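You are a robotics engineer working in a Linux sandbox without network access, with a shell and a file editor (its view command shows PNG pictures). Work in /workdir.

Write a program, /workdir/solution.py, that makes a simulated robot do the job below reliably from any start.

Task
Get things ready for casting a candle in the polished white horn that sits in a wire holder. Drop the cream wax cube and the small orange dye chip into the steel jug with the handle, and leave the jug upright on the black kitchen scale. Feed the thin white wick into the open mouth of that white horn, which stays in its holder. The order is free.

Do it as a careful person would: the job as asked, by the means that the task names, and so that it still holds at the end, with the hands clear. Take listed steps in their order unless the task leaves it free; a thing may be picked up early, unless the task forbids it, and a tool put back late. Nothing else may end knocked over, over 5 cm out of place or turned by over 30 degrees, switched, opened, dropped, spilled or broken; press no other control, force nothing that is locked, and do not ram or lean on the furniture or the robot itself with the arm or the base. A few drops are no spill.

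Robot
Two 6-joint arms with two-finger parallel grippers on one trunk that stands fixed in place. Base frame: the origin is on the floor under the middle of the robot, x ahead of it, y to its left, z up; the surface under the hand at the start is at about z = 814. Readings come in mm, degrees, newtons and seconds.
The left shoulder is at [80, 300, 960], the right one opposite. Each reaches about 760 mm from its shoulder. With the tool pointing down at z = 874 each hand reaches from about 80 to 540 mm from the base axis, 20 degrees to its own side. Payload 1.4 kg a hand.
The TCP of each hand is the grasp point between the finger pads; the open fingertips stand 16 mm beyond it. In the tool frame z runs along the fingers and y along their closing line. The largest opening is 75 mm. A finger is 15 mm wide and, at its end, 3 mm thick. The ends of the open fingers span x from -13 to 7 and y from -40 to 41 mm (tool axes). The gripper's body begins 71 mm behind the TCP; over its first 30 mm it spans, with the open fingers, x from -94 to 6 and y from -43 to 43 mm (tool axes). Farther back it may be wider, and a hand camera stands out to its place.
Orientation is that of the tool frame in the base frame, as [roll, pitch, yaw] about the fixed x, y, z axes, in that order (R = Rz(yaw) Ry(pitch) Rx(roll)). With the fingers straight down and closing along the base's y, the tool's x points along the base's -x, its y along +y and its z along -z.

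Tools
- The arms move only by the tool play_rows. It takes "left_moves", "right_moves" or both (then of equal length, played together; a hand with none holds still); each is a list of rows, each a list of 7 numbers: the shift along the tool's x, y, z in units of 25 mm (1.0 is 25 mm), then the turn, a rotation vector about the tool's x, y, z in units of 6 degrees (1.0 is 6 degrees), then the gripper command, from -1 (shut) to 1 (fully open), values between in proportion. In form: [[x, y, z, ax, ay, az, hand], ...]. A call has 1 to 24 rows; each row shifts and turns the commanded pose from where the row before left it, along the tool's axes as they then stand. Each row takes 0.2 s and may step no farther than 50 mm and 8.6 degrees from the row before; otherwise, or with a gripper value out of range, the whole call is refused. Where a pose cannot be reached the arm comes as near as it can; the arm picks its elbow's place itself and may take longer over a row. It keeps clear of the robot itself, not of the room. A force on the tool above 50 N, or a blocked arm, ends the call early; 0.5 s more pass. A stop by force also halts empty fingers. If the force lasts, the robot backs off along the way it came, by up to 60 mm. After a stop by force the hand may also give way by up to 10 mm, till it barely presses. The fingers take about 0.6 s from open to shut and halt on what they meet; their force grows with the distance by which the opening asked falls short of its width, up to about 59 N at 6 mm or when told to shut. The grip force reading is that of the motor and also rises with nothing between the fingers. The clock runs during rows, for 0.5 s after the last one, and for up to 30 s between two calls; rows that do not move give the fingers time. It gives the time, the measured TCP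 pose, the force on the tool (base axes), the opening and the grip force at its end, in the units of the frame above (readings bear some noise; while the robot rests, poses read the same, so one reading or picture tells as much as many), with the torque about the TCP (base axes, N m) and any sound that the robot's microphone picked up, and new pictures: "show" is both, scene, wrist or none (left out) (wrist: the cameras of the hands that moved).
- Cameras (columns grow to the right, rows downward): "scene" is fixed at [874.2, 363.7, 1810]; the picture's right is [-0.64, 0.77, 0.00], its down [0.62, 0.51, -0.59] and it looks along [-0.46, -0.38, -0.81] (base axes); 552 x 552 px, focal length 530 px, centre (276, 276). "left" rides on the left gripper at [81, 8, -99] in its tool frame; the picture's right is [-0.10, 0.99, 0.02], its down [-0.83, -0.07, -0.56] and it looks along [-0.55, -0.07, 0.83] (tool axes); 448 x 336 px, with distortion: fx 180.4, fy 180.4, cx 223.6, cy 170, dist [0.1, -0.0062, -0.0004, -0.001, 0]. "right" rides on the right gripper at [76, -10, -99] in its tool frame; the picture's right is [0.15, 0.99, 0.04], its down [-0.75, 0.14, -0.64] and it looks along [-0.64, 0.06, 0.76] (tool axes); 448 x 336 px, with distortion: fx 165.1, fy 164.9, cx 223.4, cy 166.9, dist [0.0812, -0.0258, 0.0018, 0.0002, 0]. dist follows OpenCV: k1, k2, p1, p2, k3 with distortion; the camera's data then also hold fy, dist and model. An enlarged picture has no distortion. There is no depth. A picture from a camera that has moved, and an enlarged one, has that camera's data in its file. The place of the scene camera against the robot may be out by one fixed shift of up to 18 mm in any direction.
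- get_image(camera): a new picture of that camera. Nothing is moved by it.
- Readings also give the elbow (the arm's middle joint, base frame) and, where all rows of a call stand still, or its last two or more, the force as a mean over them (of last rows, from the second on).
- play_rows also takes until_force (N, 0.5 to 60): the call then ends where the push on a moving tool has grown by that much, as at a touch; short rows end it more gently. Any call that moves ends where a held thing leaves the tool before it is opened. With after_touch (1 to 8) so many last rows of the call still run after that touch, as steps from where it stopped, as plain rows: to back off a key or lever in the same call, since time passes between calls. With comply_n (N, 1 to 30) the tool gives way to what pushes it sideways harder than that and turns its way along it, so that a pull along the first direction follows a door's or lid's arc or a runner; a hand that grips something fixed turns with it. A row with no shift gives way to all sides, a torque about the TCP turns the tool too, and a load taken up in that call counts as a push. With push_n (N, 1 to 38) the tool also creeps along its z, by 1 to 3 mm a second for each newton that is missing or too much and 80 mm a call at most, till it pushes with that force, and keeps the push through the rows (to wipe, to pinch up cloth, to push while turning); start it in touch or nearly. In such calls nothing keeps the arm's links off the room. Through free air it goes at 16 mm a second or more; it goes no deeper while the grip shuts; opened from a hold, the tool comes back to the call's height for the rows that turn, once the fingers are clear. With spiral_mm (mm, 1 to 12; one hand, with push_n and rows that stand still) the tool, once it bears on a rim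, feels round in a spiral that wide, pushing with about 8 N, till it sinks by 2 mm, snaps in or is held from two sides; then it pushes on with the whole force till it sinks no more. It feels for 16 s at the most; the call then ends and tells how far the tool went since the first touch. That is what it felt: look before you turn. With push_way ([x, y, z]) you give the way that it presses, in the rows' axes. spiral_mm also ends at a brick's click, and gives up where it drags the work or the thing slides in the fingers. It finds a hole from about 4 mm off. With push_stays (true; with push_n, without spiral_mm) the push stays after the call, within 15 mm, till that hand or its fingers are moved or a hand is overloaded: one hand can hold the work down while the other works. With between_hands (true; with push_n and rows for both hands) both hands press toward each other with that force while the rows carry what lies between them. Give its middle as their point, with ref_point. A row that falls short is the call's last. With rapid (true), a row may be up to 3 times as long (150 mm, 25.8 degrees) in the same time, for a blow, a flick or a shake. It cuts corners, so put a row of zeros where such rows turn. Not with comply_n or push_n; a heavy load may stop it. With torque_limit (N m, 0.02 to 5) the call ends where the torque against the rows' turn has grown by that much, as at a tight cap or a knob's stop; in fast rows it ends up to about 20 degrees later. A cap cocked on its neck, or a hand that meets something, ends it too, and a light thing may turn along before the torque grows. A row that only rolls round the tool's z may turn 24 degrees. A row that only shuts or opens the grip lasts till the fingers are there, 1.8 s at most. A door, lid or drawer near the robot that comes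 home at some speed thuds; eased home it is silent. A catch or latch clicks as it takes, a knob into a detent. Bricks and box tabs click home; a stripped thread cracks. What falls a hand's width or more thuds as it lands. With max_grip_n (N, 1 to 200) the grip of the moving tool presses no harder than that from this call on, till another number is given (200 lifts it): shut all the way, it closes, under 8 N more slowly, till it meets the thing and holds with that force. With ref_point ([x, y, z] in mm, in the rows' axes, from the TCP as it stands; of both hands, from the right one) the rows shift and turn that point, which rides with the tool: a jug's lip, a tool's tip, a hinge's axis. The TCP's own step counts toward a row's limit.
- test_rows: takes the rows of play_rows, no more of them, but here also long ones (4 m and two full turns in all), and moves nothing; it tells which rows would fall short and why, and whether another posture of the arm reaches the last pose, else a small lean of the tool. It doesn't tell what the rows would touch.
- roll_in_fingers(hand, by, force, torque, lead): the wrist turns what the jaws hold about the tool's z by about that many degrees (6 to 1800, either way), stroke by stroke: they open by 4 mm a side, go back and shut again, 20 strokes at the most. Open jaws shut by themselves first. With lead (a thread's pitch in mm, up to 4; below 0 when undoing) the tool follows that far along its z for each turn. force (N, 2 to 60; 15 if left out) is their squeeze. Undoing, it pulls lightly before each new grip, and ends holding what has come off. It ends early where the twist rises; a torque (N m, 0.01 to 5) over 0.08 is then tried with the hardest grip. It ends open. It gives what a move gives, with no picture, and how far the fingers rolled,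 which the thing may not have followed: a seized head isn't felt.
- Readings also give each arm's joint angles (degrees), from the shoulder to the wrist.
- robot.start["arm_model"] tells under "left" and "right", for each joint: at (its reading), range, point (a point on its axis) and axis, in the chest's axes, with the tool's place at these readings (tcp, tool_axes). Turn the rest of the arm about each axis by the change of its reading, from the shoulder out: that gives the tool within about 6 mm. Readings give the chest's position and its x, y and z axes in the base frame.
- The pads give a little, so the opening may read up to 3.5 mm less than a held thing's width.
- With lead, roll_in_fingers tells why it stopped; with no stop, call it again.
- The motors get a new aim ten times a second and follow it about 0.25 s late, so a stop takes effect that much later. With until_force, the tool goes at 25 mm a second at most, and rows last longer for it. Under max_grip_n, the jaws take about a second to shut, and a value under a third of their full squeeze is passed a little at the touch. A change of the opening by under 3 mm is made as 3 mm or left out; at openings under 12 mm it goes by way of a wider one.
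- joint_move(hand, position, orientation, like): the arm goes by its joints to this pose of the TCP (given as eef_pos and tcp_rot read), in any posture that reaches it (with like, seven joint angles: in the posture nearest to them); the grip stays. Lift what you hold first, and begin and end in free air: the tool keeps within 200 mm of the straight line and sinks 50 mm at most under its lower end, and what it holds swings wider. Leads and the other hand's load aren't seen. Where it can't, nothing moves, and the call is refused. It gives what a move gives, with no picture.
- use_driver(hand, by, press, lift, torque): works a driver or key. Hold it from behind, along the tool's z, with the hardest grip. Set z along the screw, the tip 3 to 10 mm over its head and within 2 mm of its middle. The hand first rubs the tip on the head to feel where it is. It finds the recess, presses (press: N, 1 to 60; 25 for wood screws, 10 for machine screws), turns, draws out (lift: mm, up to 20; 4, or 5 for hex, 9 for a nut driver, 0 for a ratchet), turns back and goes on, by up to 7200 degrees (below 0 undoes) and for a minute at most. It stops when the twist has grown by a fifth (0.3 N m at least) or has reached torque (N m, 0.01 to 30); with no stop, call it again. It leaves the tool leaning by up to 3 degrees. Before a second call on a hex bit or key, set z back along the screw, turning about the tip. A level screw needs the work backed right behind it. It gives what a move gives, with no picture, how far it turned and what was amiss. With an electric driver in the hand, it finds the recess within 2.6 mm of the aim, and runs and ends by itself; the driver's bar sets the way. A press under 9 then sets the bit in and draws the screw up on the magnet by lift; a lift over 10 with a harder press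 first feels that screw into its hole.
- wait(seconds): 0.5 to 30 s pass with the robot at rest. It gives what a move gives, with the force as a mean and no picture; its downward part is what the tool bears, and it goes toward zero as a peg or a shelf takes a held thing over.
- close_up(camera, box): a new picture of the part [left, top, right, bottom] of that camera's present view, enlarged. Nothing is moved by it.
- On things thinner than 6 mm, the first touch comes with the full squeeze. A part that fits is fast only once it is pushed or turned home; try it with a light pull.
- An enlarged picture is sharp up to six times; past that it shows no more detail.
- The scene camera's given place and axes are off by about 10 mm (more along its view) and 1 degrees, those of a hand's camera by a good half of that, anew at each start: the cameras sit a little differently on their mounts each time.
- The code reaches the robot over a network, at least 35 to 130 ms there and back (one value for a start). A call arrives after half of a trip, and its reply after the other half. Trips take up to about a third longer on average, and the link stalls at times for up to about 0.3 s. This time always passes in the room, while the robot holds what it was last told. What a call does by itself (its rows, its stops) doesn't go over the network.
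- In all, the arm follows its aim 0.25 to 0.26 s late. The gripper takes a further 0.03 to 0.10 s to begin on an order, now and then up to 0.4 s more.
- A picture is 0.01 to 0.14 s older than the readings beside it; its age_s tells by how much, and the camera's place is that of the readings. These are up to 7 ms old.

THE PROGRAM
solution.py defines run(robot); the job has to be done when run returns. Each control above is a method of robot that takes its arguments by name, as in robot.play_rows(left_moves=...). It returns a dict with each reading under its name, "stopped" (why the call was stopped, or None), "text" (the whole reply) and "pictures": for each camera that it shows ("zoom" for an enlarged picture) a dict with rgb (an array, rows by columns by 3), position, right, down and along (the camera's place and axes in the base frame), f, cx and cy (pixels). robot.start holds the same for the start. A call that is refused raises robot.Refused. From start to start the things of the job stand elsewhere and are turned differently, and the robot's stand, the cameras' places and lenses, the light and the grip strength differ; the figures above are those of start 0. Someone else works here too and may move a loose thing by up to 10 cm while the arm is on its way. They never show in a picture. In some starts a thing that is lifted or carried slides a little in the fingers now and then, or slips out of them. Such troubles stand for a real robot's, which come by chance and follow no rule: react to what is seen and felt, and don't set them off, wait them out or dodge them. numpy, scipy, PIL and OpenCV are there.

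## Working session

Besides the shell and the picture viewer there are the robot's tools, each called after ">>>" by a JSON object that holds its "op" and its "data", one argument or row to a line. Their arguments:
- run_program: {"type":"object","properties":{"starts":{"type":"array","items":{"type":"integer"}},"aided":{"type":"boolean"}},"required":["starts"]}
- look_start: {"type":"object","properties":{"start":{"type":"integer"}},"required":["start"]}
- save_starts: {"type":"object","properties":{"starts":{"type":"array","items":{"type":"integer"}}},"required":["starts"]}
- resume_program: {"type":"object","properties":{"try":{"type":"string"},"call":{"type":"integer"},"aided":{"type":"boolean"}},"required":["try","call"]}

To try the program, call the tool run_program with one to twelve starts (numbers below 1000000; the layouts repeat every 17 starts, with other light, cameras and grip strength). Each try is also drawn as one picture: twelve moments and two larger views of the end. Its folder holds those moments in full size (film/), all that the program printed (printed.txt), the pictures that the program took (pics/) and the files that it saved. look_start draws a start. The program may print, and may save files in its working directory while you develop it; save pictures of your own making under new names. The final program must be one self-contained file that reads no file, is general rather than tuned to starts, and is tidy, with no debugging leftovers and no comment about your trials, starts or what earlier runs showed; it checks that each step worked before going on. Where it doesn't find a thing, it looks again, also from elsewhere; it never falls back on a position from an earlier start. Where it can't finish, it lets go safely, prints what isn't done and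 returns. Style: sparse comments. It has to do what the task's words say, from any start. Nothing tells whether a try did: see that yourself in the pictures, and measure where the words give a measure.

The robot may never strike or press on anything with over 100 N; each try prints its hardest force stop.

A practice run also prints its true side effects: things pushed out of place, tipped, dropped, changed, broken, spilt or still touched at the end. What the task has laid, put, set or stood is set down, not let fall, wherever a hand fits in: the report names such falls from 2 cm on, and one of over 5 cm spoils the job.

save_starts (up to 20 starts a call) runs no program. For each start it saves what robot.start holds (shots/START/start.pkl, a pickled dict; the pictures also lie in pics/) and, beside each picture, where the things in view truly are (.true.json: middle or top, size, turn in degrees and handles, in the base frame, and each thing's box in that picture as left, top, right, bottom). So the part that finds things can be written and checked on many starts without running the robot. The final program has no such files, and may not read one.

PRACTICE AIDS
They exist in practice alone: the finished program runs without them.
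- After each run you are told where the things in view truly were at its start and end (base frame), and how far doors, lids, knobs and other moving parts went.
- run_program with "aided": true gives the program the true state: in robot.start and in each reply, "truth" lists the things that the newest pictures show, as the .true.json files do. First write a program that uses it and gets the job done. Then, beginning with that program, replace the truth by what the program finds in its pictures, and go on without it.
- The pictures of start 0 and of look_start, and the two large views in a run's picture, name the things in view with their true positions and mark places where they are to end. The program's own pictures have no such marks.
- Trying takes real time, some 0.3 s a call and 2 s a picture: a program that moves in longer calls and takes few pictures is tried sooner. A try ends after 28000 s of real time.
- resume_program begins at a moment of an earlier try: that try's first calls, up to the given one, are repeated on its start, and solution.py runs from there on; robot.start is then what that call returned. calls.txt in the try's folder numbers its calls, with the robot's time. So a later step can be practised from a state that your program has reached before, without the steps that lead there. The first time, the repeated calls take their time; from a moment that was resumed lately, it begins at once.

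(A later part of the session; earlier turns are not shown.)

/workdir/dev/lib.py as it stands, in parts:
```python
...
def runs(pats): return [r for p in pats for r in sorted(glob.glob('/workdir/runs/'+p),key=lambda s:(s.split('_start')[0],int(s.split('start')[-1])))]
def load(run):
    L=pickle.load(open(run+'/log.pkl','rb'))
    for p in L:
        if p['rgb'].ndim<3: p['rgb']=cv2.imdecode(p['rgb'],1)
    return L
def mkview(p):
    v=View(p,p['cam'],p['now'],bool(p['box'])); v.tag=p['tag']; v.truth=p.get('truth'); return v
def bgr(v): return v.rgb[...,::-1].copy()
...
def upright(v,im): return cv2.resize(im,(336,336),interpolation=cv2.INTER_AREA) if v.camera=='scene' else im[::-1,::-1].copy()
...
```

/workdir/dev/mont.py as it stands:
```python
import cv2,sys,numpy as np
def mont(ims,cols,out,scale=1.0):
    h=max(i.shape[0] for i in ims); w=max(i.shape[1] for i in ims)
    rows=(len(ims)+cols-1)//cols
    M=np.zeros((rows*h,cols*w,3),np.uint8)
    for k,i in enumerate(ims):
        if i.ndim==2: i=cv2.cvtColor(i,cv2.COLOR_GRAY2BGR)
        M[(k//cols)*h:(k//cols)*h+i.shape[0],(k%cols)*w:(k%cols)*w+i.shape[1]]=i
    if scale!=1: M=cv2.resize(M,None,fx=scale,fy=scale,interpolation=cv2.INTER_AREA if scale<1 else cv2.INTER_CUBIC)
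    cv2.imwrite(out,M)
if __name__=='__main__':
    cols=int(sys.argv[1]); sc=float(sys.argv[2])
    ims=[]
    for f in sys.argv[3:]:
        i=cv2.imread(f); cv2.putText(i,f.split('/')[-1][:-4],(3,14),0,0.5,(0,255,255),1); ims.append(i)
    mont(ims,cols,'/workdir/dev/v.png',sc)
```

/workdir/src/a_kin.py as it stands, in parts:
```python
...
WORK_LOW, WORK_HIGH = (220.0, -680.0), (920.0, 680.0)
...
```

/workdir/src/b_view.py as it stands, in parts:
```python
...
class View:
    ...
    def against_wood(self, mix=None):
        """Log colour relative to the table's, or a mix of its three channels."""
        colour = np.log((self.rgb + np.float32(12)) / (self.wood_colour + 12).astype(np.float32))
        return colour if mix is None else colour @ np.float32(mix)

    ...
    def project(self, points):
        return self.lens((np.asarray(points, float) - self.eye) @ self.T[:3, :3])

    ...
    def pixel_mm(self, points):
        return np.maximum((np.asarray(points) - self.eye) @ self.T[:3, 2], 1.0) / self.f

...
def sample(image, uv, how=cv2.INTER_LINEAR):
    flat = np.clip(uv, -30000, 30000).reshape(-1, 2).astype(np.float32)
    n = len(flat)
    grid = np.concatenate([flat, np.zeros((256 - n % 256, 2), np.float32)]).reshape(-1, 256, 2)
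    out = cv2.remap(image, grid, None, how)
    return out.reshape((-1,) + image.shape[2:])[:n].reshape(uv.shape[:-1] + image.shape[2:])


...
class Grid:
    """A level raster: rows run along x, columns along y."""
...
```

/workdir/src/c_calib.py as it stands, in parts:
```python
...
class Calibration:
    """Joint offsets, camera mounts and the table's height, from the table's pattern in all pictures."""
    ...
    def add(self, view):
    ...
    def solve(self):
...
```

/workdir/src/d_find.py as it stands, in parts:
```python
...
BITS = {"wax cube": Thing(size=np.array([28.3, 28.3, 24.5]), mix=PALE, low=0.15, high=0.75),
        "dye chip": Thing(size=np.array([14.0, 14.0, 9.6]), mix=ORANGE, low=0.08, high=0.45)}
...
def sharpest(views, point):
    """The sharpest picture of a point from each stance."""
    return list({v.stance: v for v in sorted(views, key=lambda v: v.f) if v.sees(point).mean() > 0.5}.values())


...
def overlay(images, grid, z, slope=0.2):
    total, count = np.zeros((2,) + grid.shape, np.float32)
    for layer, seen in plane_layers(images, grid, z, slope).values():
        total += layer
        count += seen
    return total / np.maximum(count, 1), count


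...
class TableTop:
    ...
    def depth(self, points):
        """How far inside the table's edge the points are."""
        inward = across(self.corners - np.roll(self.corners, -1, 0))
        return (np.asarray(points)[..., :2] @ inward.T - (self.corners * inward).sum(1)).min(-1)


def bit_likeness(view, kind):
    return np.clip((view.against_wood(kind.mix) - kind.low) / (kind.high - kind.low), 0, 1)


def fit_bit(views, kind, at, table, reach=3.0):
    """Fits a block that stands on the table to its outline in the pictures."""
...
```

```bash
cd /workdir; cut -c1-200 runs/007_start3/log.txt; echo; head -50 runs/007_start0/log.txt | cut -c1-200
```

```text
   3.2  == survey call 1 pic 3
  20.6  solve 974 table 810.5 [809.0, 834.0] L [-0.5  0.3 -0.2  2.2 -2.   0.7] R [ 0.1 -0.2 -0.3 -5.7 -0.3  2.6]
  20.6  cands horn 24 [ 703.9  -31.  1036.4] fit 0.41 err [ 1.9 -1.4 -1.6] | [ 700.2  434.9 1019.2] fit 0.13 err [ -1.8 464.5 -18.8]
  20.6  cands scale 24 [ 424.7 -210.3  827.5] fit 0.70 err [-0.3  0.7  1.5] | [ 467.  -529.6  827.5] fit 0.08 err [  42.  -318.6    1.5]
  20.6  cands jug 24 [495.8 183.3 934.6] fit 0.73 err [-0.4  0.8  0.6] dyaw 2
  20.6  cands wick 24 [581.9 -91.2 810.5] fit 0.93 err [-1.1  0.   1.5] | [673.9 653.7 810.5] fit 0.24 err [ 90.8 744.6   1.5]
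  20.6  cands wax cube 24 [456.4  29.  822.6] fit 0.57 err [ 0.4 -0.   0.6] dyaw -2 size [26.9 26.9 24.2] | [867.5 445.5 821.8] fit 0.25 err [411.5 416.5  -0.2] dyaw 25 size [26.6 28.  22.7]
  20.6  cands dye chip 24 [417.1 -77.8 815.3] fit 0.62 err [0.1 0.2 1.3] dyaw -4 size [12.5 13.5  9.7]
  20.6  choose wick left at [578.4 -89.7 896.9] t69 off20 o40 room21 cost4
  20.6  choose wax cube left at [454.   28.5 836.5] t33 off74 o51 room16 cost13
  20.6  choose dye chip left at [416.1 -74.5 828.5] t23 off-26 o36 room17 cost5
  20.6  == wick call 30 pic 27
  20.6   choose wick left at [578.4 -89.7 896.9] t69 off20 o40 room21 cost4
  20.6   travel right [ 352.3 -357.1 1107.7] lag [-0.5  0.6 -1.6] open 75.0
  36.7   travel left [540.5 -75.7 973. ] lag [0.4 2.5 1.1] open 40.0
  36.7   refit wick slr pic 30 [582.  -92.7 810.5] fit 0.73 err [-0.6 -2.1  1.5]
  36.7   choose wick left at [579.2 -92.2 896.9] t69 off20 o40 room21 cost4
  36.7   travel right [ 352.3 -357.2 1107.6] lag [-0.5  0.5 -1.7] open 75.0
  39.5   travel left [541.8 -78.9 972.3] lag [0.9 1.6 0.4] open 40.0
  41.5   settle [ 1.3 -0.4 -0.3] F [-4.5, 4.1, 1.5] open 40.0
  41.5   refit wick l pic 31 [578.3 -89.7 810.5] fit 0.67 err [-4.7  1.4  1.5]
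  41.5   refit wick slrl pic 31 [582.5 -90.8 810.5] fit 0.67 err [-0.5 -0.1  1.5]
  43.4   settle [ 0.9  0.3 -0.3] F [-7.2, 5.2, 1.2] open 40.0
  46.7   jaws 0 -> 1.3 27.4 call 39
  48.7   feed left at [ 686.6  -22.2 1058.1] t86 off0 o16 room12 cost2
  53.0   travel left [ 678.2  -19.2 1156.4] lag [-1.2 -0.8  1.8] open 1.3
  53.0   held wick slr pic 34 fit 0.11 dgrip [0. 0. 0.] dend [ 0.5  0.  -1.4] err [ 1.2  2.  -1. ] nominal [ 1.7  1.7 -0.8]
  53.0   refit horn slr pic 34 [ 703.6  -30.1 1034.8] fit 0.56 err [ 1.6 -0.4 -3.2]
  53.0   feed left at [ 687.2  -21.7 1056.6] t86 off0 o16 room13 cost2
  54.7   travel left [ 679.2  -18.8 1158. ] lag [-1.2 -0.6  4.6] open 1.3
  56.5   settle [0.2 0.1 2.9] F [6.6, -4.8, 2.5] open 1.3
  59.2   settle [ 0.5 -0.3 -0.7] F [0.8, -1.5, -1.7] open 1.3
  62.6   settle [ 0.4 -0.1  1.6] F [1.8, -0.2, 0.7] open 1.3
  63.8   jaws 16 -> 16.3 0.0 call 51
  65.6  choose wax cube left at [454.   28.5 836.5] t33 off74 o51 room16 cost13
  65.6  choose dye chip left at [416.1 -74.5 828.5] t23 off-26 o36 room17 cost5
  65.6  == dye chip call 55 pic 37
  65.6   choose dye chip left at [416.1 -74.5 828.5] t23 off-26 o36 room17 cost5
  65.6   travel right [ 352.3 -357.3 1107.6] lag [-0.5  0.4 -1.7] open 75.0
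  71.8   travel left [413.2 -76.1 923.7] lag [-2.9 -1.7  0.2] open 36.3
  71.8   refit dye chip slr pic 40 [417.1 -77.8 815.3] fit 0.63 err [0.1 0.2 1.3] dyaw -21 size [14.  14.   9.6]
  71.8   choose dye chip left at [417.1 -74.3 828.5] t23 off-44 o38 room20 cost3
  71.8   travel right [ 352.3 -357.3 1107.6] lag [-0.5  0.4 -1.7] open 75.0
  74.2   travel left [416.6 -74.5 924.8] lag [-0.5 -0.2  1.3] open 36.3
  76.4   settle [0.6 0.5 0.2] F [0.7, -1.1, 2.4] open 36.3
  76.4   refit dye chip l pic 41 [415.9 -82.4 814.5] fit 0.78 err [-1.1 -4.4  0.5] dyaw 8 size [11.2 13.1  8.1]
  76.4   refit dye chip slrl pic 41 [416.7 -79.1 815.4] fit 0.59 err [-0.3 -1.1  1.4] dyaw -4 size [11.4 13.6  9.8]
  79.1   settle [-0.1 -0.5  0.3] F [0.9, -2.3, 1.0] open 36.3
  81.7   jaws 0 -> 13.3 15.6 call 65
  84.9   drop left at [492.1 184.3 941.3] t22 off0 o24 room20 cost0
  91.5   travel left [492.4 182.8 999.8] lag [ 0.3 -1.6 -1.4] open 13.3
  91.5   refit jug slr pic 44 [495.8 183.6 933.9] fit 0.67 err [-0.5  1.1 -0.1] dyaw 2
  91.5   drop left at [492.  184.6 940.6] t22 off0 o24 room20 cost0
  93.7   travel left [492.7 186.1 964.1] lag [ 0.7  1.5 -1.4] open 13.3
  95.6   settle [-0.  -1.9 -1.1] F [3.7, -1.1, 1.6] open 13.3
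  95.6    !! call 74 ['heard: thud']
  96.8   jaws 24 -> 24.4 0.1 call 74
  98.8  choose wax cube left at [454.   28.5 836.5] t33 off74 o51 room16 cost13
  98.8  choose jug left at [518.9 215.8 925.9] t48 off-32 o30 room5 cost16
  98.8  choose wax cube right at [454.   28.5 836.5] t33 off-0 o51 room16 cost11
  98.8  == wax cube call 75 pic 44
  98.8   choose wax cube left at [454.   28.5 836.5] t33 off74 o51 room16 cost13
  98.8   travel right [ 352.3 -357.3 1107.6] lag [-0.5  0.4 -1.7] open 75.0
 104.0   travel left [454.5  28.7 930.9] lag [ 0.5  0.2 -0.6] open 51.4
 104.0   refit wax cube slr pic 47 [456.   28.8 822. ] fit 0.64 err [ 0.  -0.2  0. ] dyaw -0 size [27.6 27.  23.2]
 104.0   choose wax cube left at [453.6  28.3 836.4] t26 off76 o51 room15 cost13
 104.0   travel right [ 352.3 -357.3 1107.6] lag [-0.5  0.4 -1.7] open 75.0
 106.0   travel left [452.7  28.4 931.5] lag [-0.8  0.1  0.1] open 51.4
 107.9   settle [-0.5  0.1 -1.3] F [-0.7, -0.3, 1.7] open 51.4
 107.9   refit wax cube l pic 48 [456.2  29.1 821.8] fit 0.72 err [ 0.2  0.1 -0.2] dyaw -3 size [25.3 28.2 22.7]
 107.9   refit wax cube slrl pic 48 [456.   28.8 822.2] fit 0.66 err [ 0.  -0.2  0.2] dyaw 1 size [26.4 27.3 23.5]
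 112.0   settle [-0.3 -0.2  0.9] F [-0.9, -0.4, 0.0] open 51.4
 114.8   jaws 0 -> 27.9 16.2 call 86
 117.4   drop left at [494.1 184.1 941.3] t22 off0 o37 room14 cost0
 122.7   travel left [ 490.2  183.8 1001. ] lag [-3.8 -0.3 -0.3] open 27.9
 122.7   refit jug slr pic 51 [495.8 183.5 933.9] fit 0.64 err [-0.4  1.  -0.1] dyaw 3
 122.7   drop left at [494.1 183.9 941.3] t22 off0 o37 room14 cost0
 124.3   travel left [492.9 182.4 963.9] lag [-1.1 -1.6 -2.4] open 27.9
 126.9   settle [1.8 1.2 1.6] F [5.1, -1.4, 1.7] open 27.9
 126.9    !! call 94 ['heard: thud']
 128.1   jaws 39 -> 38.9 0.1 call 94
 130.1  choose jug left at [518.5 215.9 925.9] t48 off-31 o30 room5 cost16
 130.1  == jug call 95 pic 51
 133.0   travel left [ 355.4  350.3 1097.3] lag [ 0.7 -0.6  0.1] open 38.9
 133.0   travel right [ 352.3 -357.2 1107.6] lag [-0.5  0.5 -1.7] open 75.0
 133.0   refit scale slr pic 54 [ 425.5 -209.9  827.5] fit 0.61 err [0.5 1.1 1.5]
 133.0   choose jug left at [518.5 215.9 925.9] t48 off-31 o30 room5 cost16
 133.0   travel right [ 352.3 -357.2 1107.6] lag [-0.5  0.5 -1.7] open 75.0
 136.3   travel left [517.2 216.2 995.7] lag [-1.3  0.2 -0.2] open 30.1
 136.3   refit jug slr pic 57 [495.6 183.1 934.1] fit 0.71 err [-0.7  0.6  0.1] dyaw 2
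 136.3   choose jug left at [518.5 215.3 926.1] t48 off-32 o30 room5 cost16
 136.3   travel right [ 352.3 -357.3 1107.6] lag [-0.5  0.4 -1.7] open 75.0
 137.9   travel left [517.4 215.5 994.3] lag [-1.1  0.3 -1.7] open 30.1
 139.5   settle [-0.1  0.2 -0.4] F [1.0, 1.1, 2.5] open 30.1
 139.5   refit jug l pic 58 [494.5 184.1 934.1] fit 0.58 err [-1.8  1.6  0.1] dyaw -4
 139.5   refit jug slrl pic 58 [495.5 183.1 934. ] fit 0.71 err [-0.7  0.6 -0. ] dyaw 2
 141.7   settle [ 1.1 -0.2  0.4] F [-0.1, 0.5, 1.4] open 30.1
 142.9   jaws 0 -> 6.9 54.4 call 108
 142.9   carry left at [518.5 215.2 963.9] t48 off-32 o8 room31 cost0
 146.1   settle [-0.3 -3.   2.3] F [8.0, 0.9, -3.0] open 5.4
 150.3   settle [ 0.2 -0.3  1.2] F [-3.6, 2.7, -6.0] open 5.4
 153.5   settle [-0.3  0.9  2. ] F [-5.7, 4.9, -5.7] open 5.4
 155.7   settle [-0.3 -2.1  0.6] F [8.4, -8.1, 0.2] open 5.4
 155.7   held jug slr pic 61 [ 444.9 -216.6  970.6] fit 0.32 err [0.7 2.  0.6] dyaw -18 moved [ 3.5 -1.7  0.4] axis [7.6 0.8] truetilt 7
 159.7   settle [ 0.3 -0.1 -0.1] F [5.9, -8.4, -1.9] open 5.4
 164.6   jaws 30 -> 30.4 0.4 call 123
 173.3   travel left [ 353.4  352.9 1097.8] lag [-1.4  1.9  0.6] open 30.4
 173.3   refit jug slr pic 64 [ 457.4 -217.9  952.6] fit 0.44 err [-3.4  4.4  1.6] dyaw 12
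 173.3   refit scale slr pic 64 [ 426.  -210.1  827.5] fit 0.52 err [1.  0.9 1.5]
 173.3  == back call 129 pic 64
 173.3  
 173.3   travel left [ 353.4  352.9 1097.8] lag [-1.4  1.9  0.6] open 30.4
 173.3   travel right [ 352.3 -357.2 1107.6] lag [-0.5  0.5 -1.7] open 75.0
 173.3  cpu 21 pics 64

   3.2  == survey call 1 pic 3
  20.5  solve 945 table 814.3 [814.0, 839.0] L [ 0.1 -0.1 -0.3 -0.6 -0.5 -0.7] R [-0.6  0.2 -0.3 -0.  -2.9 -1. ]
  20.5  cands horn 24 [ 676.4   -4.2 1042.2] fit 0.36 err [ 2.9  0.5 -2.8] | [589.7 469.4 996. ] fit 0.16 err [-83.8 474.1 -49. ]
  20.5  cands scale 24 [ 484.  -269.7  831.3] fit 0.63 err [ 2.   1.3 -0.7] | [722.1 183.1 831.3] fit 0.15 err [240.1 454.1  -0.7]
  20.5  cands jug 24 [362.6 210.7 940.1] fit 0.70 err [0.7 0.7 0.1] dyaw -2
  20.5  cands wick 24 [ 585.8 -121.8  814.3] fit 0.80 err [ 0.   0.3 -0.7] | [834.6 212.3 814.3] fit 0.19 err [248.6 334.   -0.7]
  20.5  cands wax cube 24 [528.5 -93.5 826.6] fit 0.39 err [ 0.5  0.5 -0.4] dyaw -1 size [26.9 26.3 24.5] | [751.7 476.4 826.2] fit 0.19 err [223.7 570.4  -0.8] dyaw -35 size [27.8 27.8 23.8]
  20.5  refit wax cube 27 pic 30 [528.5 -93.5 826.6] fit 0.47 err [ 0.5  0.5 -0.4] dyaw -5 size [28.3 28.3 24.5]
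  20.5  refit wax cube 25 pic 31 [758.2 475.7 826.3] fit 0.24 err [230.2 569.7  -0.7] dyaw -21 size [28.5 28.4 24. ]
  20.5  cands dye chip 24 [354.   28.  819.1] fit 0.72 err [0.  1.  0.1] dyaw -13 size [14.  14.   9.6]
  20.5  choose wick left at [ 583.2 -119.3  900.8] t69 off0 o40 room22 cost1
  20.5  choose wax cube right at [526.4 -93.5 834.8] t30 off-24 o52 room23 cost8
  20.5  choose dye chip left at [352.3  28.  831.7] t8 off43 o38 room31 cost2
  20.5  == wick call 34 pic 31
  20.5   choose wick left at [ 583.2 -119.3  900.8] t69 off0 o40 room22 cost1
  20.5   travel right [ 356.9 -353.  1098.6] lag [ 0.5 -0.9 -2.5] open 75.0
  36.4   travel left [550.7 -95.4 975.8] lag [-1.3 -1.1  0. ] open 40.0
  36.4   refit wick slr pic 34 [ 585.7 -123.3  814.3] fit 0.79 err [-0.2 -1.2 -0.7]
  36.4   choose wick left at [ 583.  -120.8  900.8] t69 off0 o40 room22 cost1
  36.4   travel right [ 356.8 -353.  1098.5] lag [ 0.5 -0.9 -2.6] open 75.0
  39.0   travel left [551.8 -96.8 974.9] lag [-0.  -1.  -0.9] open 40.0
  41.0   settle [ 0.7 -0.5  1.6] F [-5.4, 3.5, 0.8] open 40.0
  41.0   refit wick l pic 35 [ 591.3 -128.   814.3] fit 0.38 err [ 5.8 -5.7 -0.7]
  41.0   refit wick slrl pic 35 [ 585.6 -123.4  814.3] fit 0.71 err [-0.1 -1.2 -0.7]
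  43.0   settle [ 1.  -0.5 -0.2] F [-6.9, 6.0, 1.0] open 40.0
  46.1   jaws 0 -> 1.4 25.0 call 43
  48.1   feed left at [ 661.1    3.4 1064.9] t82 off0 o16 room14 cost1
  52.5   travel left [ 653.9    6.1 1161.9] lag [-1.4 -0.1 -0.9] open 1.4
  52.5   held wick slr pic 38 fit 0.44 dgrip [-0.5  0.   1.4] dend [-0.5  0.   1.4] err [ 1.9  4.2 -1.7] nominal [ 0.6  4.9 -2. ]
  52.5   refit horn slr pic 38 [ 676.6   -3.4 1041.5] fit 0.00 err [ 3.1  1.3 -3.5]
  52.5   cands horn slr [ 736.2 -103.7 1054.1] fit 0.13 err [ 62.7 -99.1   9.1]
  52.5  == back call 48 pic 38
  52.5  Traceback (most recent call last):
  File "solution.py", line 1687, in feed_wick
    steady = self.refind("horn", views)
  File "solution.py", line 1579, in refind
    raise Trouble(f"the {name} is no longer in sight")
<run_path>.Trouble: the horn is no longer in sight

  55.8   travel left [ 584.3 -121.2  962.6] lag [ 1.3 -0.4  1.9] open 1.4
  59.4   jaws 40 -> 40.3 0.1 call 51
  65.9   travel left [ 353.   352.7 1098.2] lag [-0.2 -0.5 -3.2] open 40.3
  65.9   travel right [ 356.9 -353.  1098.6] lag [ 0.5 -0.9 -2.6] open 75.0
  65.9  == survey call 53 pic 38
  83.2  cands horn 24 [ 676.9   -5.6 1042.7] fit 0.36 err [ 3.4  0.1 -2.3] | [ 543.5  467.6 1030.9] fit 0.16 err [-130.   473.3  -14.1]
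  83.2  cands scale 24 [ 484.  -269.9  831.3] fit 0.62 err [ 2.   1.1 -0.7] | [722.4 182.6 831.3] fit 0.16 err [240.4 453.6  -0.7]
  83.2  cands jug 24 [362.9 211.  939.9] fit 0.70 err [ 0.9  0.9 -0.1] dyaw -1 | [ 699.8 -677.2  965. ] fit 0.12 err [ 337.9 -887.2   25. ] dyaw -153
  83.2  cands wick 24 [ 586.7 -124.1  814.3] fit 0.78 err [ 0.6  0.9 -0.7] | [871.1 249.4 814.3] fit 0.25 err [285.1 374.5  -0.7]
  83.2  cands wax cube 24 [528.2 -93.6 826.8] fit 0.39 err [ 0.2  0.4 -0.2] dyaw 0 size [26.1 26.  24.9] | [754.6 476.6 826.3] fit 0.19 err [226.6 570.6  -0.7] dyaw -36 size [26.7 28.8 23.9]
  83.2  cands dye chip 24 [354.   28.  819.1] fit 0.73 err [0.  1.  0.1] dyaw -13 size [14.  14.   9.6]
```

```bash
cd /workdir && for s in 1 9; do grep -v "travel\|settle" runs/007_start$s/log.txt | cut -c1-190 | grep -v "choose\|drop " ; echo; done | head -120
```

```text
   3.2  == survey call 1 pic 3
  19.8  solve 771 table 834.8 [834.0, 859.0] L [ 0.3  0.1 -0.1  4.7  1.5  1.3] R [-0.1  0.3 -0.4 -0.   0.6 -3.9]
  19.8  cands horn 24 [ 668.9  -94.5 1068.9] fit 0.37 err [ 5.1  2.  -0.1] | [ 648.7 -698.2 1054.8] fit 0.07 err [ -15.1 -601.8  -14.2]
  19.8  cands scale 24 [ 385.1 -288.8  851.8] fit 0.72 err [ 0.1  0.2 -0.2] | [ 933.2 -401.5  851.8] fit 0.11 err [ 548.2 -112.5   -0.2]
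  19.8  cands jug 24 [412.6 130.1 963.4] fit 0.70 err [1.1 2.1 0.4] dyaw -1 | [ 551.1 -682.1  952.1] fit 0.20 err [ 139.5 -810.2  -10.9] dyaw 100
  19.8  cands wick 24 [ 542.  -162.5  834.8] fit 0.76 err [ 1.2 -0.2 -1.2] | [628.2 618.1 834.8] fit 0.19 err [ 87.5 779.5  -1.2]
  19.8  cands wax cube 24 [ 552.8 -223.   845.7] fit 0.19 err [  77.8 -184.    -1.3] dyaw -38 size [26.6 25.4 21.9] | [ 518.8 -379.8  846.9] fit 0.18 err [  43.8 -340.8   -0.1] dyaw -19 size
  19.8  refit wax cube 27 pic 30 [ 553.2 -224.2  846.8] fit 0.15 err [  78.2 -185.2   -0.2] dyaw -35 size [28.  27.2 24. ]
  19.8  refit wax cube 27 pic 33 [ 515.8 -381.   846.9] fit 0.16 err [  40.8 -342.    -0.1] dyaw -5 size [27.6 28.6 24.2]
  19.8  cands dye chip 24 [518.   42.  839.6] fit 0.49 err [4.  1.  0.6] dyaw 30 size [14.  14.   9.6] | [ 430.9 -579.8  839.4] fit 0.32 err [ -83.1 -620.8    0.4] dyaw -2 size [13.2 12.9  9
  19.8  == wick call 36 pic 33
  34.9   refit wick slr pic 36 [ 542.1 -161.3  834.8] fit 0.77 err [ 1.3  0.5 -1.2]
  39.5   refit wick r pic 37 [ 541.2 -160.8  834.8] fit 0.71 err [ 0.3  1.  -1.2]
  39.5   refit wick slrr pic 37 [ 542.1 -161.2  834.8] fit 0.82 err [ 1.2  0.8 -1.2]
  44.2   jaws 0 -> 1.4 26.2 call 45
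  46.1   feed right at [ 651.6 -100.3 1090.7] t74 off0 o16 room13 cost2
  50.3   held wick sr pic 39 fit 0.45 dgrip [-1.2  0.   1.9] dend [-1.2  0.   1.9] err [ 3.4  0.5 -0.7] nominal [ 1.4 -0.2 -1.3]
  50.3   refit horn sr pic 39 [ 669.4  -95.4 1069.4] fit 0.49 err [-256.7  177.3    1.4]
  50.3   feed right at [ 650.1 -101.9 1090.6] t74 off0 o16 room12 cost2
  59.6   jaws 16 -> 16.2 0.0 call 55
  61.4  == dye chip call 58 pic 41
  69.4   refit dye chip slr pic 44 [516.   41.9 839.1] fit 0.59 err [2.  0.9 0.1] dyaw -9 size [12.7 12.5  8.7]
  80.4   refit dye chip l pic 45 [517.5  41.6 838.8] fit 0.81 err [ 3.5  0.6 -0.2] dyaw 16 size [12.5 12.8  8. ]
  80.4   refit dye chip slrl pic 45 [516.   41.2 839.1] fit 0.64 err [2.  0.2 0.1] dyaw 8 size [12.7 13.3  8.7]
  85.4   jaws 0 -> 13.8 18.4 call 71
  92.9   refit jug slr pic 48 [413.1 130.5 962.3] fit 0.54 err [ 1.5  2.5 -0.7] dyaw 1
  96.2    !! call 79 ['heard: thud']
  97.3   jaws 25 -> 24.6 0.0 call 79
  99.3  == jug call 80 pic 48
 102.4   refit scale slr pic 51 [ 386.  -289.8  851.8] fit 0.62 err [ 1.  -0.8 -0.2]
 107.3   refit jug slr pic 54 [412.3 130.9 964.7] fit 0.55 err [0.7 2.9 1.7] dyaw 5
 111.4   refit jug r pic 55 [412.9 131.7 964.7] fit 0.54 err [1.4 3.7 1.7] dyaw -1
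 111.4   refit jug slrr pic 55 [412.3 131.  964.8] fit 0.57 err [0.7 3.  1.8] dyaw -0
 115.7   jaws 0 -> 5.4 51.1 call 95
 115.7   carry right at [371.1 131.1 988.1] t36 off31 o8 room37 cost2
 128.7   held jug slr pic 58 [ 395.2 -270.8  991.4] fit 0.47 err [ -2.1  20.8 -11.6] dyaw 85 moved [-6.4 21.7 -3.9] axis [11.   2.5] truetilt 4
 137.6   jaws 30 -> 30.5 0.1 call 108
 142.3   refit jug slr pic 61 [ 411.  -298.1  984.2] fit 0.13 err [-18.2   9.5   4.2] dyaw 110
 142.3   cands jug slr [ 431.8 -307.1  980.8] fit 0.58 err [2.6 0.5 0.8] dyaw -4 | [ 453.3 -378.8  962.3] fit 0.23 err [ 24.1 -71.1 -17.7] dyaw 21
 142.3   refit scale slr pic 61 [ 386.9 -288.9  851.8] fit 0.47 err [ 1.9  0.1 -0.2]
 142.3  == jug call 113 pic 61
 142.3   refit scale lr pic 63 [ 384.7 -288.   851.8] fit 0.47 err [-0.3  1.  -0.2]
 145.2   refit jug slr pic 66 [ 431.8 -305.9  980.7] fit 0.55 err [2.6 1.7 0.7] dyaw 1
 148.4   refit jug r pic 67 [ 430.1 -307.3  980.7] fit 0.56 err [0.8 0.3 0.7] dyaw 3
 148.4   refit jug slrr pic 67 [ 430.7 -306.7  980.8] fit 0.57 err [1.5 0.9 0.8] dyaw 0
 151.7   jaws 0 -> 5.4 51.0 call 124
 151.7   carry right at [ 405.6 -273.9  988.8] t18 off31 o8 room50 cost0
 158.1   held jug slr pic 70 [ 400.8 -287.1  999.2] fit 0.48 err [-4.   3.9 -2.8] dyaw 120 moved [-1.5  4.   4.1] axis [-0.8  3.9] truetilt 4
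 165.4   jaws 30 -> 30.5 0.1 call 135
 170.2   refit jug slr pic 73 [ 404.9 -283.4  981.1] fit 0.64 err [2.9 0.9 1.1] dyaw 1
 170.2   refit scale slr pic 73 [ 386.2 -289.6  851.8] fit 0.46 err [ 1.2 -0.6 -0.2]
 170.2  == back call 140 pic 73
 170.2  Traceback (most recent call last):
  File "solution.py", line 1785, in work
    raise Trouble("nothing more can be found or reached")
<run_path>.Trouble: nothing more can be found or reached

 170.2  == survey call 140 pic 73
 187.1  cands horn 24 [ 669.1  -95.  1068.9] fit 0.34 err [ 5.3  1.4 -0.1] | [ 643.7  423.2 1009.6] fit 0.15 err [-20.1 519.6 -59.4]
 187.1  cands scale 24 [ 385.6 -288.9  851.8] fit 0.50 err [ 0.6  0.1 -0.2] | [480.7 368.8 851.8] fit 0.04 err [ 95.7 657.8  -0.2]
 187.1  cands jug 24 [ 405.3 -283.7  981.4] fit 0.67 err [3.3 0.7 1.4] dyaw 2 | [ 550.5 -685.2  952.3] fit 0.20 err [ 148.5 -400.9  -27.7] dyaw -149
 187.1  cands wax cube 24 [477.6 -38.7 847.6] fit 0.46 err [2.6 0.3 0.6] dyaw 1 size [27.  27.5 25.6] | [827.4 406.6 846.2] fit 0.21 err [352.4 445.6  -0.8] dyaw -27 size [26.9 27.9 22.9]
 187.1  == wax cube call 169 pic 97
 201.2   refit wax cube slr pic 100 [477.3 -37.9 847.1] fit 0.45 err [2.3 1.1 0.1] dyaw 2 size [27.6 27.5 24.6]
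 207.5   refit wax cube r pic 101 [476.5 -37.1 846.2] fit 0.67 err [ 1.5  1.9 -0.8] dyaw 4 size [28.6 26.8 22.8]
 207.5   refit wax cube slrr pic 101 [476.9 -37.7 846.6] fit 0.50 err [ 1.9  1.3 -0.4] dyaw 1 size [27.2 27.3 23.6]
 212.5   jaws 0 -> 31.6 19.3 call 180
 219.4   refit jug slr pic 104 [ 405.2 -285.   981.2] fit 0.53 err [ 3.2 -0.7  1.2] dyaw -1
 222.7    !! call 188 ['heard: thud']
 223.9   jaws 41 -> 40.8 0.0 call 188
 225.8  == back call 189 pic 104
 225.8  
 228.2  cpu 32 pics 104

   3.2  == survey call 1 pic 3
  21.7  solve 521 table 786.2 [786.0, 810.0] L [ 0.6  0.1 -0.1 -1.9  2.1  4.3] R [-0.6  0.1 -0.2 -0.1 -1.6 -0.1]
  21.7  cands horn 24 [ 716.5 -437.8 1007.1] fit 0.49 err [-1.4  1.8 -1.9] | [ 399.3 -514.3 1006.9] fit 0.15 err [-318.6  -74.6   -2.1]
  21.7  cands scale 24 [ 435.4 -424.5  803.2] fit 0.71 err [-1.6  3.5  0.2]
  21.7  cands jug 24 [ 643.  -115.   907.3] fit 0.64 err [ 0.8  2.7 -0.7] dyaw 3
  21.7  cands wick 24 [ 607.1 -402.4  786.2] fit 0.84 err [0.1 2.5 1.2] | [ 695.3 -682.1  786.2] fit 0.12 err [  87.2 -276.5    1.2]
  21.7  cands wax cube 24 [ 529.1 -268.5  797.8] fit 0.52 err [ 0.1  1.5 -0.2] dyaw 4 size [27.3 25.9 23.3] | [ 592.1 -444.   797.4] fit 0.16 err [  63.1 -174.    -0.6] dyaw -17 size [26.8 2
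  21.7  cands dye chip 24 [ 534.9 -216.   790.7] fit 0.63 err [ 0.9  2.  -0.3] dyaw 1 size [12.6 12.8  8.9]
  21.7  == wick call 30 pic 27
  36.3   refit wick slr pic 30 [ 606.4 -403.4  786.2] fit 0.86 err [-0.6  1.6  1.2]
  42.0   refit wick r pic 31 [ 607.1 -408.1  786.2] fit 0.64 err [ 0.8 -2.1  1.2]
  42.0   refit wick slrr pic 31 [ 606.6 -405.6  786.2] fit 0.78 err [-0.4 -0.1  1.2]
  47.2   jaws 0 -> 1.2 26.8 call 40
  49.2   feed right at [ 704.6 -435.3 1033.1] t74 off0 o16 room18 cost0
  54.3   held wick sr pic 33 fit 0.53 dgrip [0. 0. 0.] dend [ 0.6  0.  -1.3] err [-1.  -1.6  1. ] nominal [-0.4 -1.7  1.1]
  54.3   refit horn sr pic 33 [ 716.6 -437.5 1006.6] fit 0.52 err [-148.1  247.6   -2.4]
  54.3   feed right at [ 701.5 -434.3 1032.4] t78 off0 o16 room17 cost1
  64.5   jaws 16 -> 16.1 0.0 call 50
  66.3  == dye chip call 53 pic 35
  72.5   refit dye chip slr pic 38 [ 534.6 -215.5  790.6] fit 0.71 err [ 0.6  2.5 -0.4] dyaw 8 size [12.7 11.6  8.7]
  78.1   refit dye chip r pic 39 [ 534.3 -216.5  790.2] fit 0.80 err [ 0.3  1.5 -0.8] dyaw -10 size [12.3 11.   8. ]
  78.1   refit dye chip slrr pic 39 [ 534.6 -216.   790.7] fit 0.72 err [ 0.6  2.  -0.3] dyaw -4 size [12.2 11.8  9. ]
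  83.8   jaws 0 -> 13.1 16.1 call 63
  92.7   refit jug slr pic 42 [ 642.1 -116.4  908.3] fit 0.72 err [-0.2  1.2  0.3] dyaw -2
  99.1    !! call 71 ['heard: thud']
 101.2   jaws 24 -> 23.9 0.1 call 71
 103.2  == wax cube call 72 pic 42
 108.3   refit wax cube slr pic 45 [ 528.  -271.4  798.3] fit 0.43 err [-1.  -1.4  0.3] dyaw -6 size [25.9 26.6 24.2]
 113.8   refit wax cube r pic 46 [ 528.3 -271.4  797.2] fit 0.68 err [-0.7 -1.4 -0.8] dyaw 0 size [26.6 27.  21.9]
 113.8   refit wax cube slrr pic 46 [ 527.8 -270.7  798.1] fit 0.49 err [-1.2 -0.7  0.1] dyaw -2 size [26.9 25.8 23.8]
 120.6   jaws 0 -> 27.4 15.8 call 82
 132.8   refit jug slr pic 49 [ 642.4 -115.3  908.1] fit 0.67 err [0.2 2.3 0.1] dyaw 3
 136.9    !! call 91 ['heard: thud']
 138.6   jaws 38 -> 38.2 0.0 call 91
 140.6  == jug call 92 pic 49
 144.6   refit scale slr pic 52 [ 435.5 -427.3  803.2] fit 0.65 err [-1.5  0.7  0.2]
 149.2   refit jug slr pic 55 [ 642.7 -113.6  907. ] fit 0.62 err [ 0.4  4.  -1. ] dyaw -1
 154.2   refit jug r pic 56 [ 644.7 -114.3  907. ] fit 0.65 err [ 2.5  3.3 -1. ] dyaw 4
 154.2   refit jug slrr pic 56 [ 642.1 -115.6  908.5] fit 0.66 err [-0.1  2.   0.5] dyaw -1
 157.7   jaws 0 -> 6.4 53.4 call 106
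 157.7   carry right at [612.7 -90.  936.1] t42 off22 o8 room26 cost0
 170.6   held jug slr pic 59 [ 459.3 -409.2  945.9] fit 0.41 err [ 7.6 19.8 -6.1] dyaw 122 moved [ 4.3 24.1 -1.9] axis [ 4.4 -8.5] truetilt 2
 180.5   jaws 30 -> 30.4 0.1 call 121
 186.2   refit jug slr pic 62 [ 448.7 -435.2  933.1] fit 0.16 err [-8.  38.2  8.1] dyaw -154
 186.2   cands jug slr [ 458.  -469.2  924.1] fit 0.66 err [ 1.4  4.2 -0.9] dyaw -2 | [ 467.4 -550.9  903.7] fit 0.29 err [ 10.8 -77.5 -21.3] dyaw -141
 186.2   refit scale slr pic 62 [ 436.9 -427.   803.2] fit 0.50 err [-0.1  1.   0.2]
```

```bash
cd /workdir && cat >> dev/lib.py <<'EOF'
def survey_of(run):
    """cal + survey views for both kinds of log"""
    if not os.path.exists(run+'/cal.pkl'):
        L=load(run); st=dict(L[0]['now'],pictures={p['cam']:p for p in L[:3]}); cal=Calibration(st)
        n=next(i for i,p in enumerate(L) if i>3 and p['cam']=='scene' and p['box'])+1
        V=[mkview(p) for p in L[3:n]]
        for v in V: cal.add(v)
        cal.solve(); pickle.dump((cal,[None]*3+V),open(run+'/cal.pkl','wb'))
    cal,V=pickle.load(open(run+'/cal.pkl','rb'))
    return cal,V[3:],V[-1].truth
def pics(cal,L,idx):
    out=[mkview(L[i]) for i in idx]
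    for v in out: cal.add(v)
    return out
def crop(v,im,P,mm,n=160):
    uv=v.project(P); r=mm/v.pixel_mm(P); s=n/(2*r)*(1 if v.camera=='scene' else -1)
    return cv2.warpAffine(im,np.array([[s,0,n/2-s*uv[0]],[0,s,n/2-s*uv[1]]]),(n,n),flags=cv2.INTER_CUBIC)
EOF
cat > dev/t21.py <<'EOF'
exec(open('/workdir/dev/lib.py').read())
ims=[]
for run in runs(sys.argv[2:]):
    cal,V,T=survey_of(run); n=sys.argv[1]; P=np.array(T[n]['centre']); S=sharpest(V,P)[:10]
    a=[crop(v,bgr(v),P,50) for v in S]; b=[crop(v,np.uint8(255*bit_likeness(v,BITS[n])),P,50) for v in S]
    pad=[np.zeros((160,160,3),np.uint8)]*(10-len(a)); ims+=a+pad+b+pad
    print(fit_bit(V,BITS[n],P,cal.table).fit,[sample(v.against_wood(),v.project(P[None]))[0].round(2).tolist() for v in S][:5])
mont(ims,10,'dev/v.png')
EOF
python dev/t21.py 'wax cube' '007_start[01]'
```

```text
0.4811978224755128 [[0.7099999785423279, 0.9100000262260437, 0.949999988079071], [0.7300000190734863, 0.9399999976158142, 0.9700000286102295], [0.7200000286102295, 0.9200000166893005, 0.9599999785423279], [0.7699999809265137, 0.9300000071525574, 0.9399999976158142], [0.7599999904632568, 0.9200000166893005, 0.9399999976158142]]
0.44110769301099567 [[-0.6100000143051147, -0.46000000834465027, -0.3400000035762787], [0.7400000095367432, 0.9200000166893005, 0.9800000190734863], [0.5799999833106995, 0.7400000095367432, 0.7799999713897705], [-0.5799999833106995, -0.41999998688697815, -0.30000001192092896], [0.6899999976158142, 0.8500000238418579, 0.8899999856948853]]
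```

View /workdir/dev/v.png

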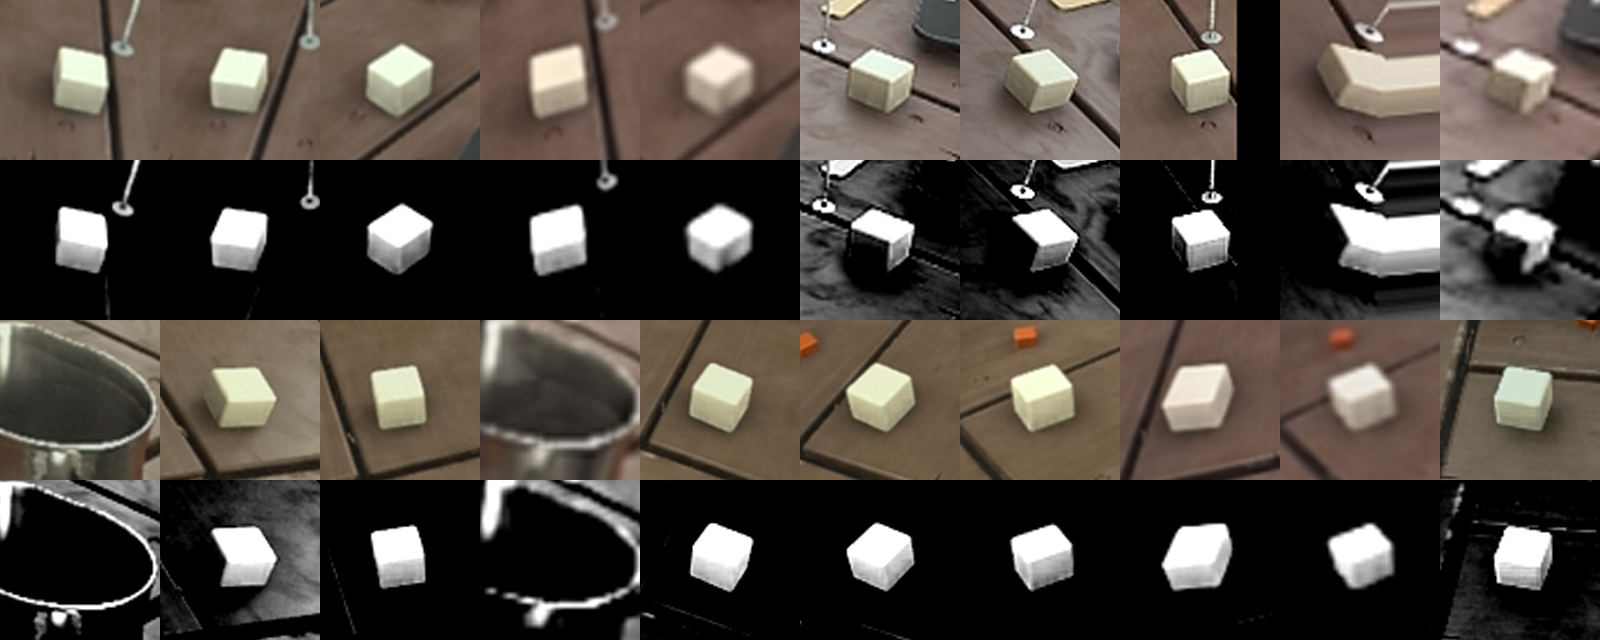

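```bash
cd /workdir && cat > dev/t22.py <<'EOF'
exec(open('/workdir/dev/lib.py').read())
cal,V,T=survey_of(runs(sys.argv[1:])[0]); kind=BITS['wax cube']; grid=Grid(WORK_LOW,WORK_HIGH,2.); z=cal.table+12
top=TableTop(V,cal.table)
like,count=overlay({v:bit_likeness(v,kind) for v in V},grid,z); wood,_=overlay({v:v.wood.astype(np.float32) for v in V},grid,cal.table)
ims=[np.uint8(255*like)[::-1,::-1],np.uint8(255*wood)[::-1,::-1],np.uint8(255*(top.depth(grid.xy)>0))[::-1,::-1]]
for v in V[-5:]: 
    im=bgr(v); im[v.wood,0]=255; ims.append(upright(v,im))
for v in V: print(v.camera[0],v.enlarged,v.wood_colour,end=';')
mont(ims,3,'dev/v.png',.8)
EOF
python dev/t22.py 007_start1
```

```text
l False [122.  96.  75.];l True [102.  86.  66.];l True [92. 76. 58.];r False [115.  91.  81.];r True [101.  84.  64.];r True [94. 78. 60.];l False [97. 75. 58.];l True [103.  85.  65.];l True [100.  82.  62.];r False [107.  85.  75.];r True [107.  88.  67.];r True [106.  88.  67.];l False [111.  86.  67.];l True [109.  90.  68.];l True [117.  97.  74.];r False [108.  84.  75.];r True [107.  88.  65.];r True [115.  96.  74.];l False [104.  81.  63.];r False [106.  83.  73.];l False [106.  82.  65.];r False [101.  80.  70.];s False [87. 75. 60.];s True [92. 79. 63.];
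```

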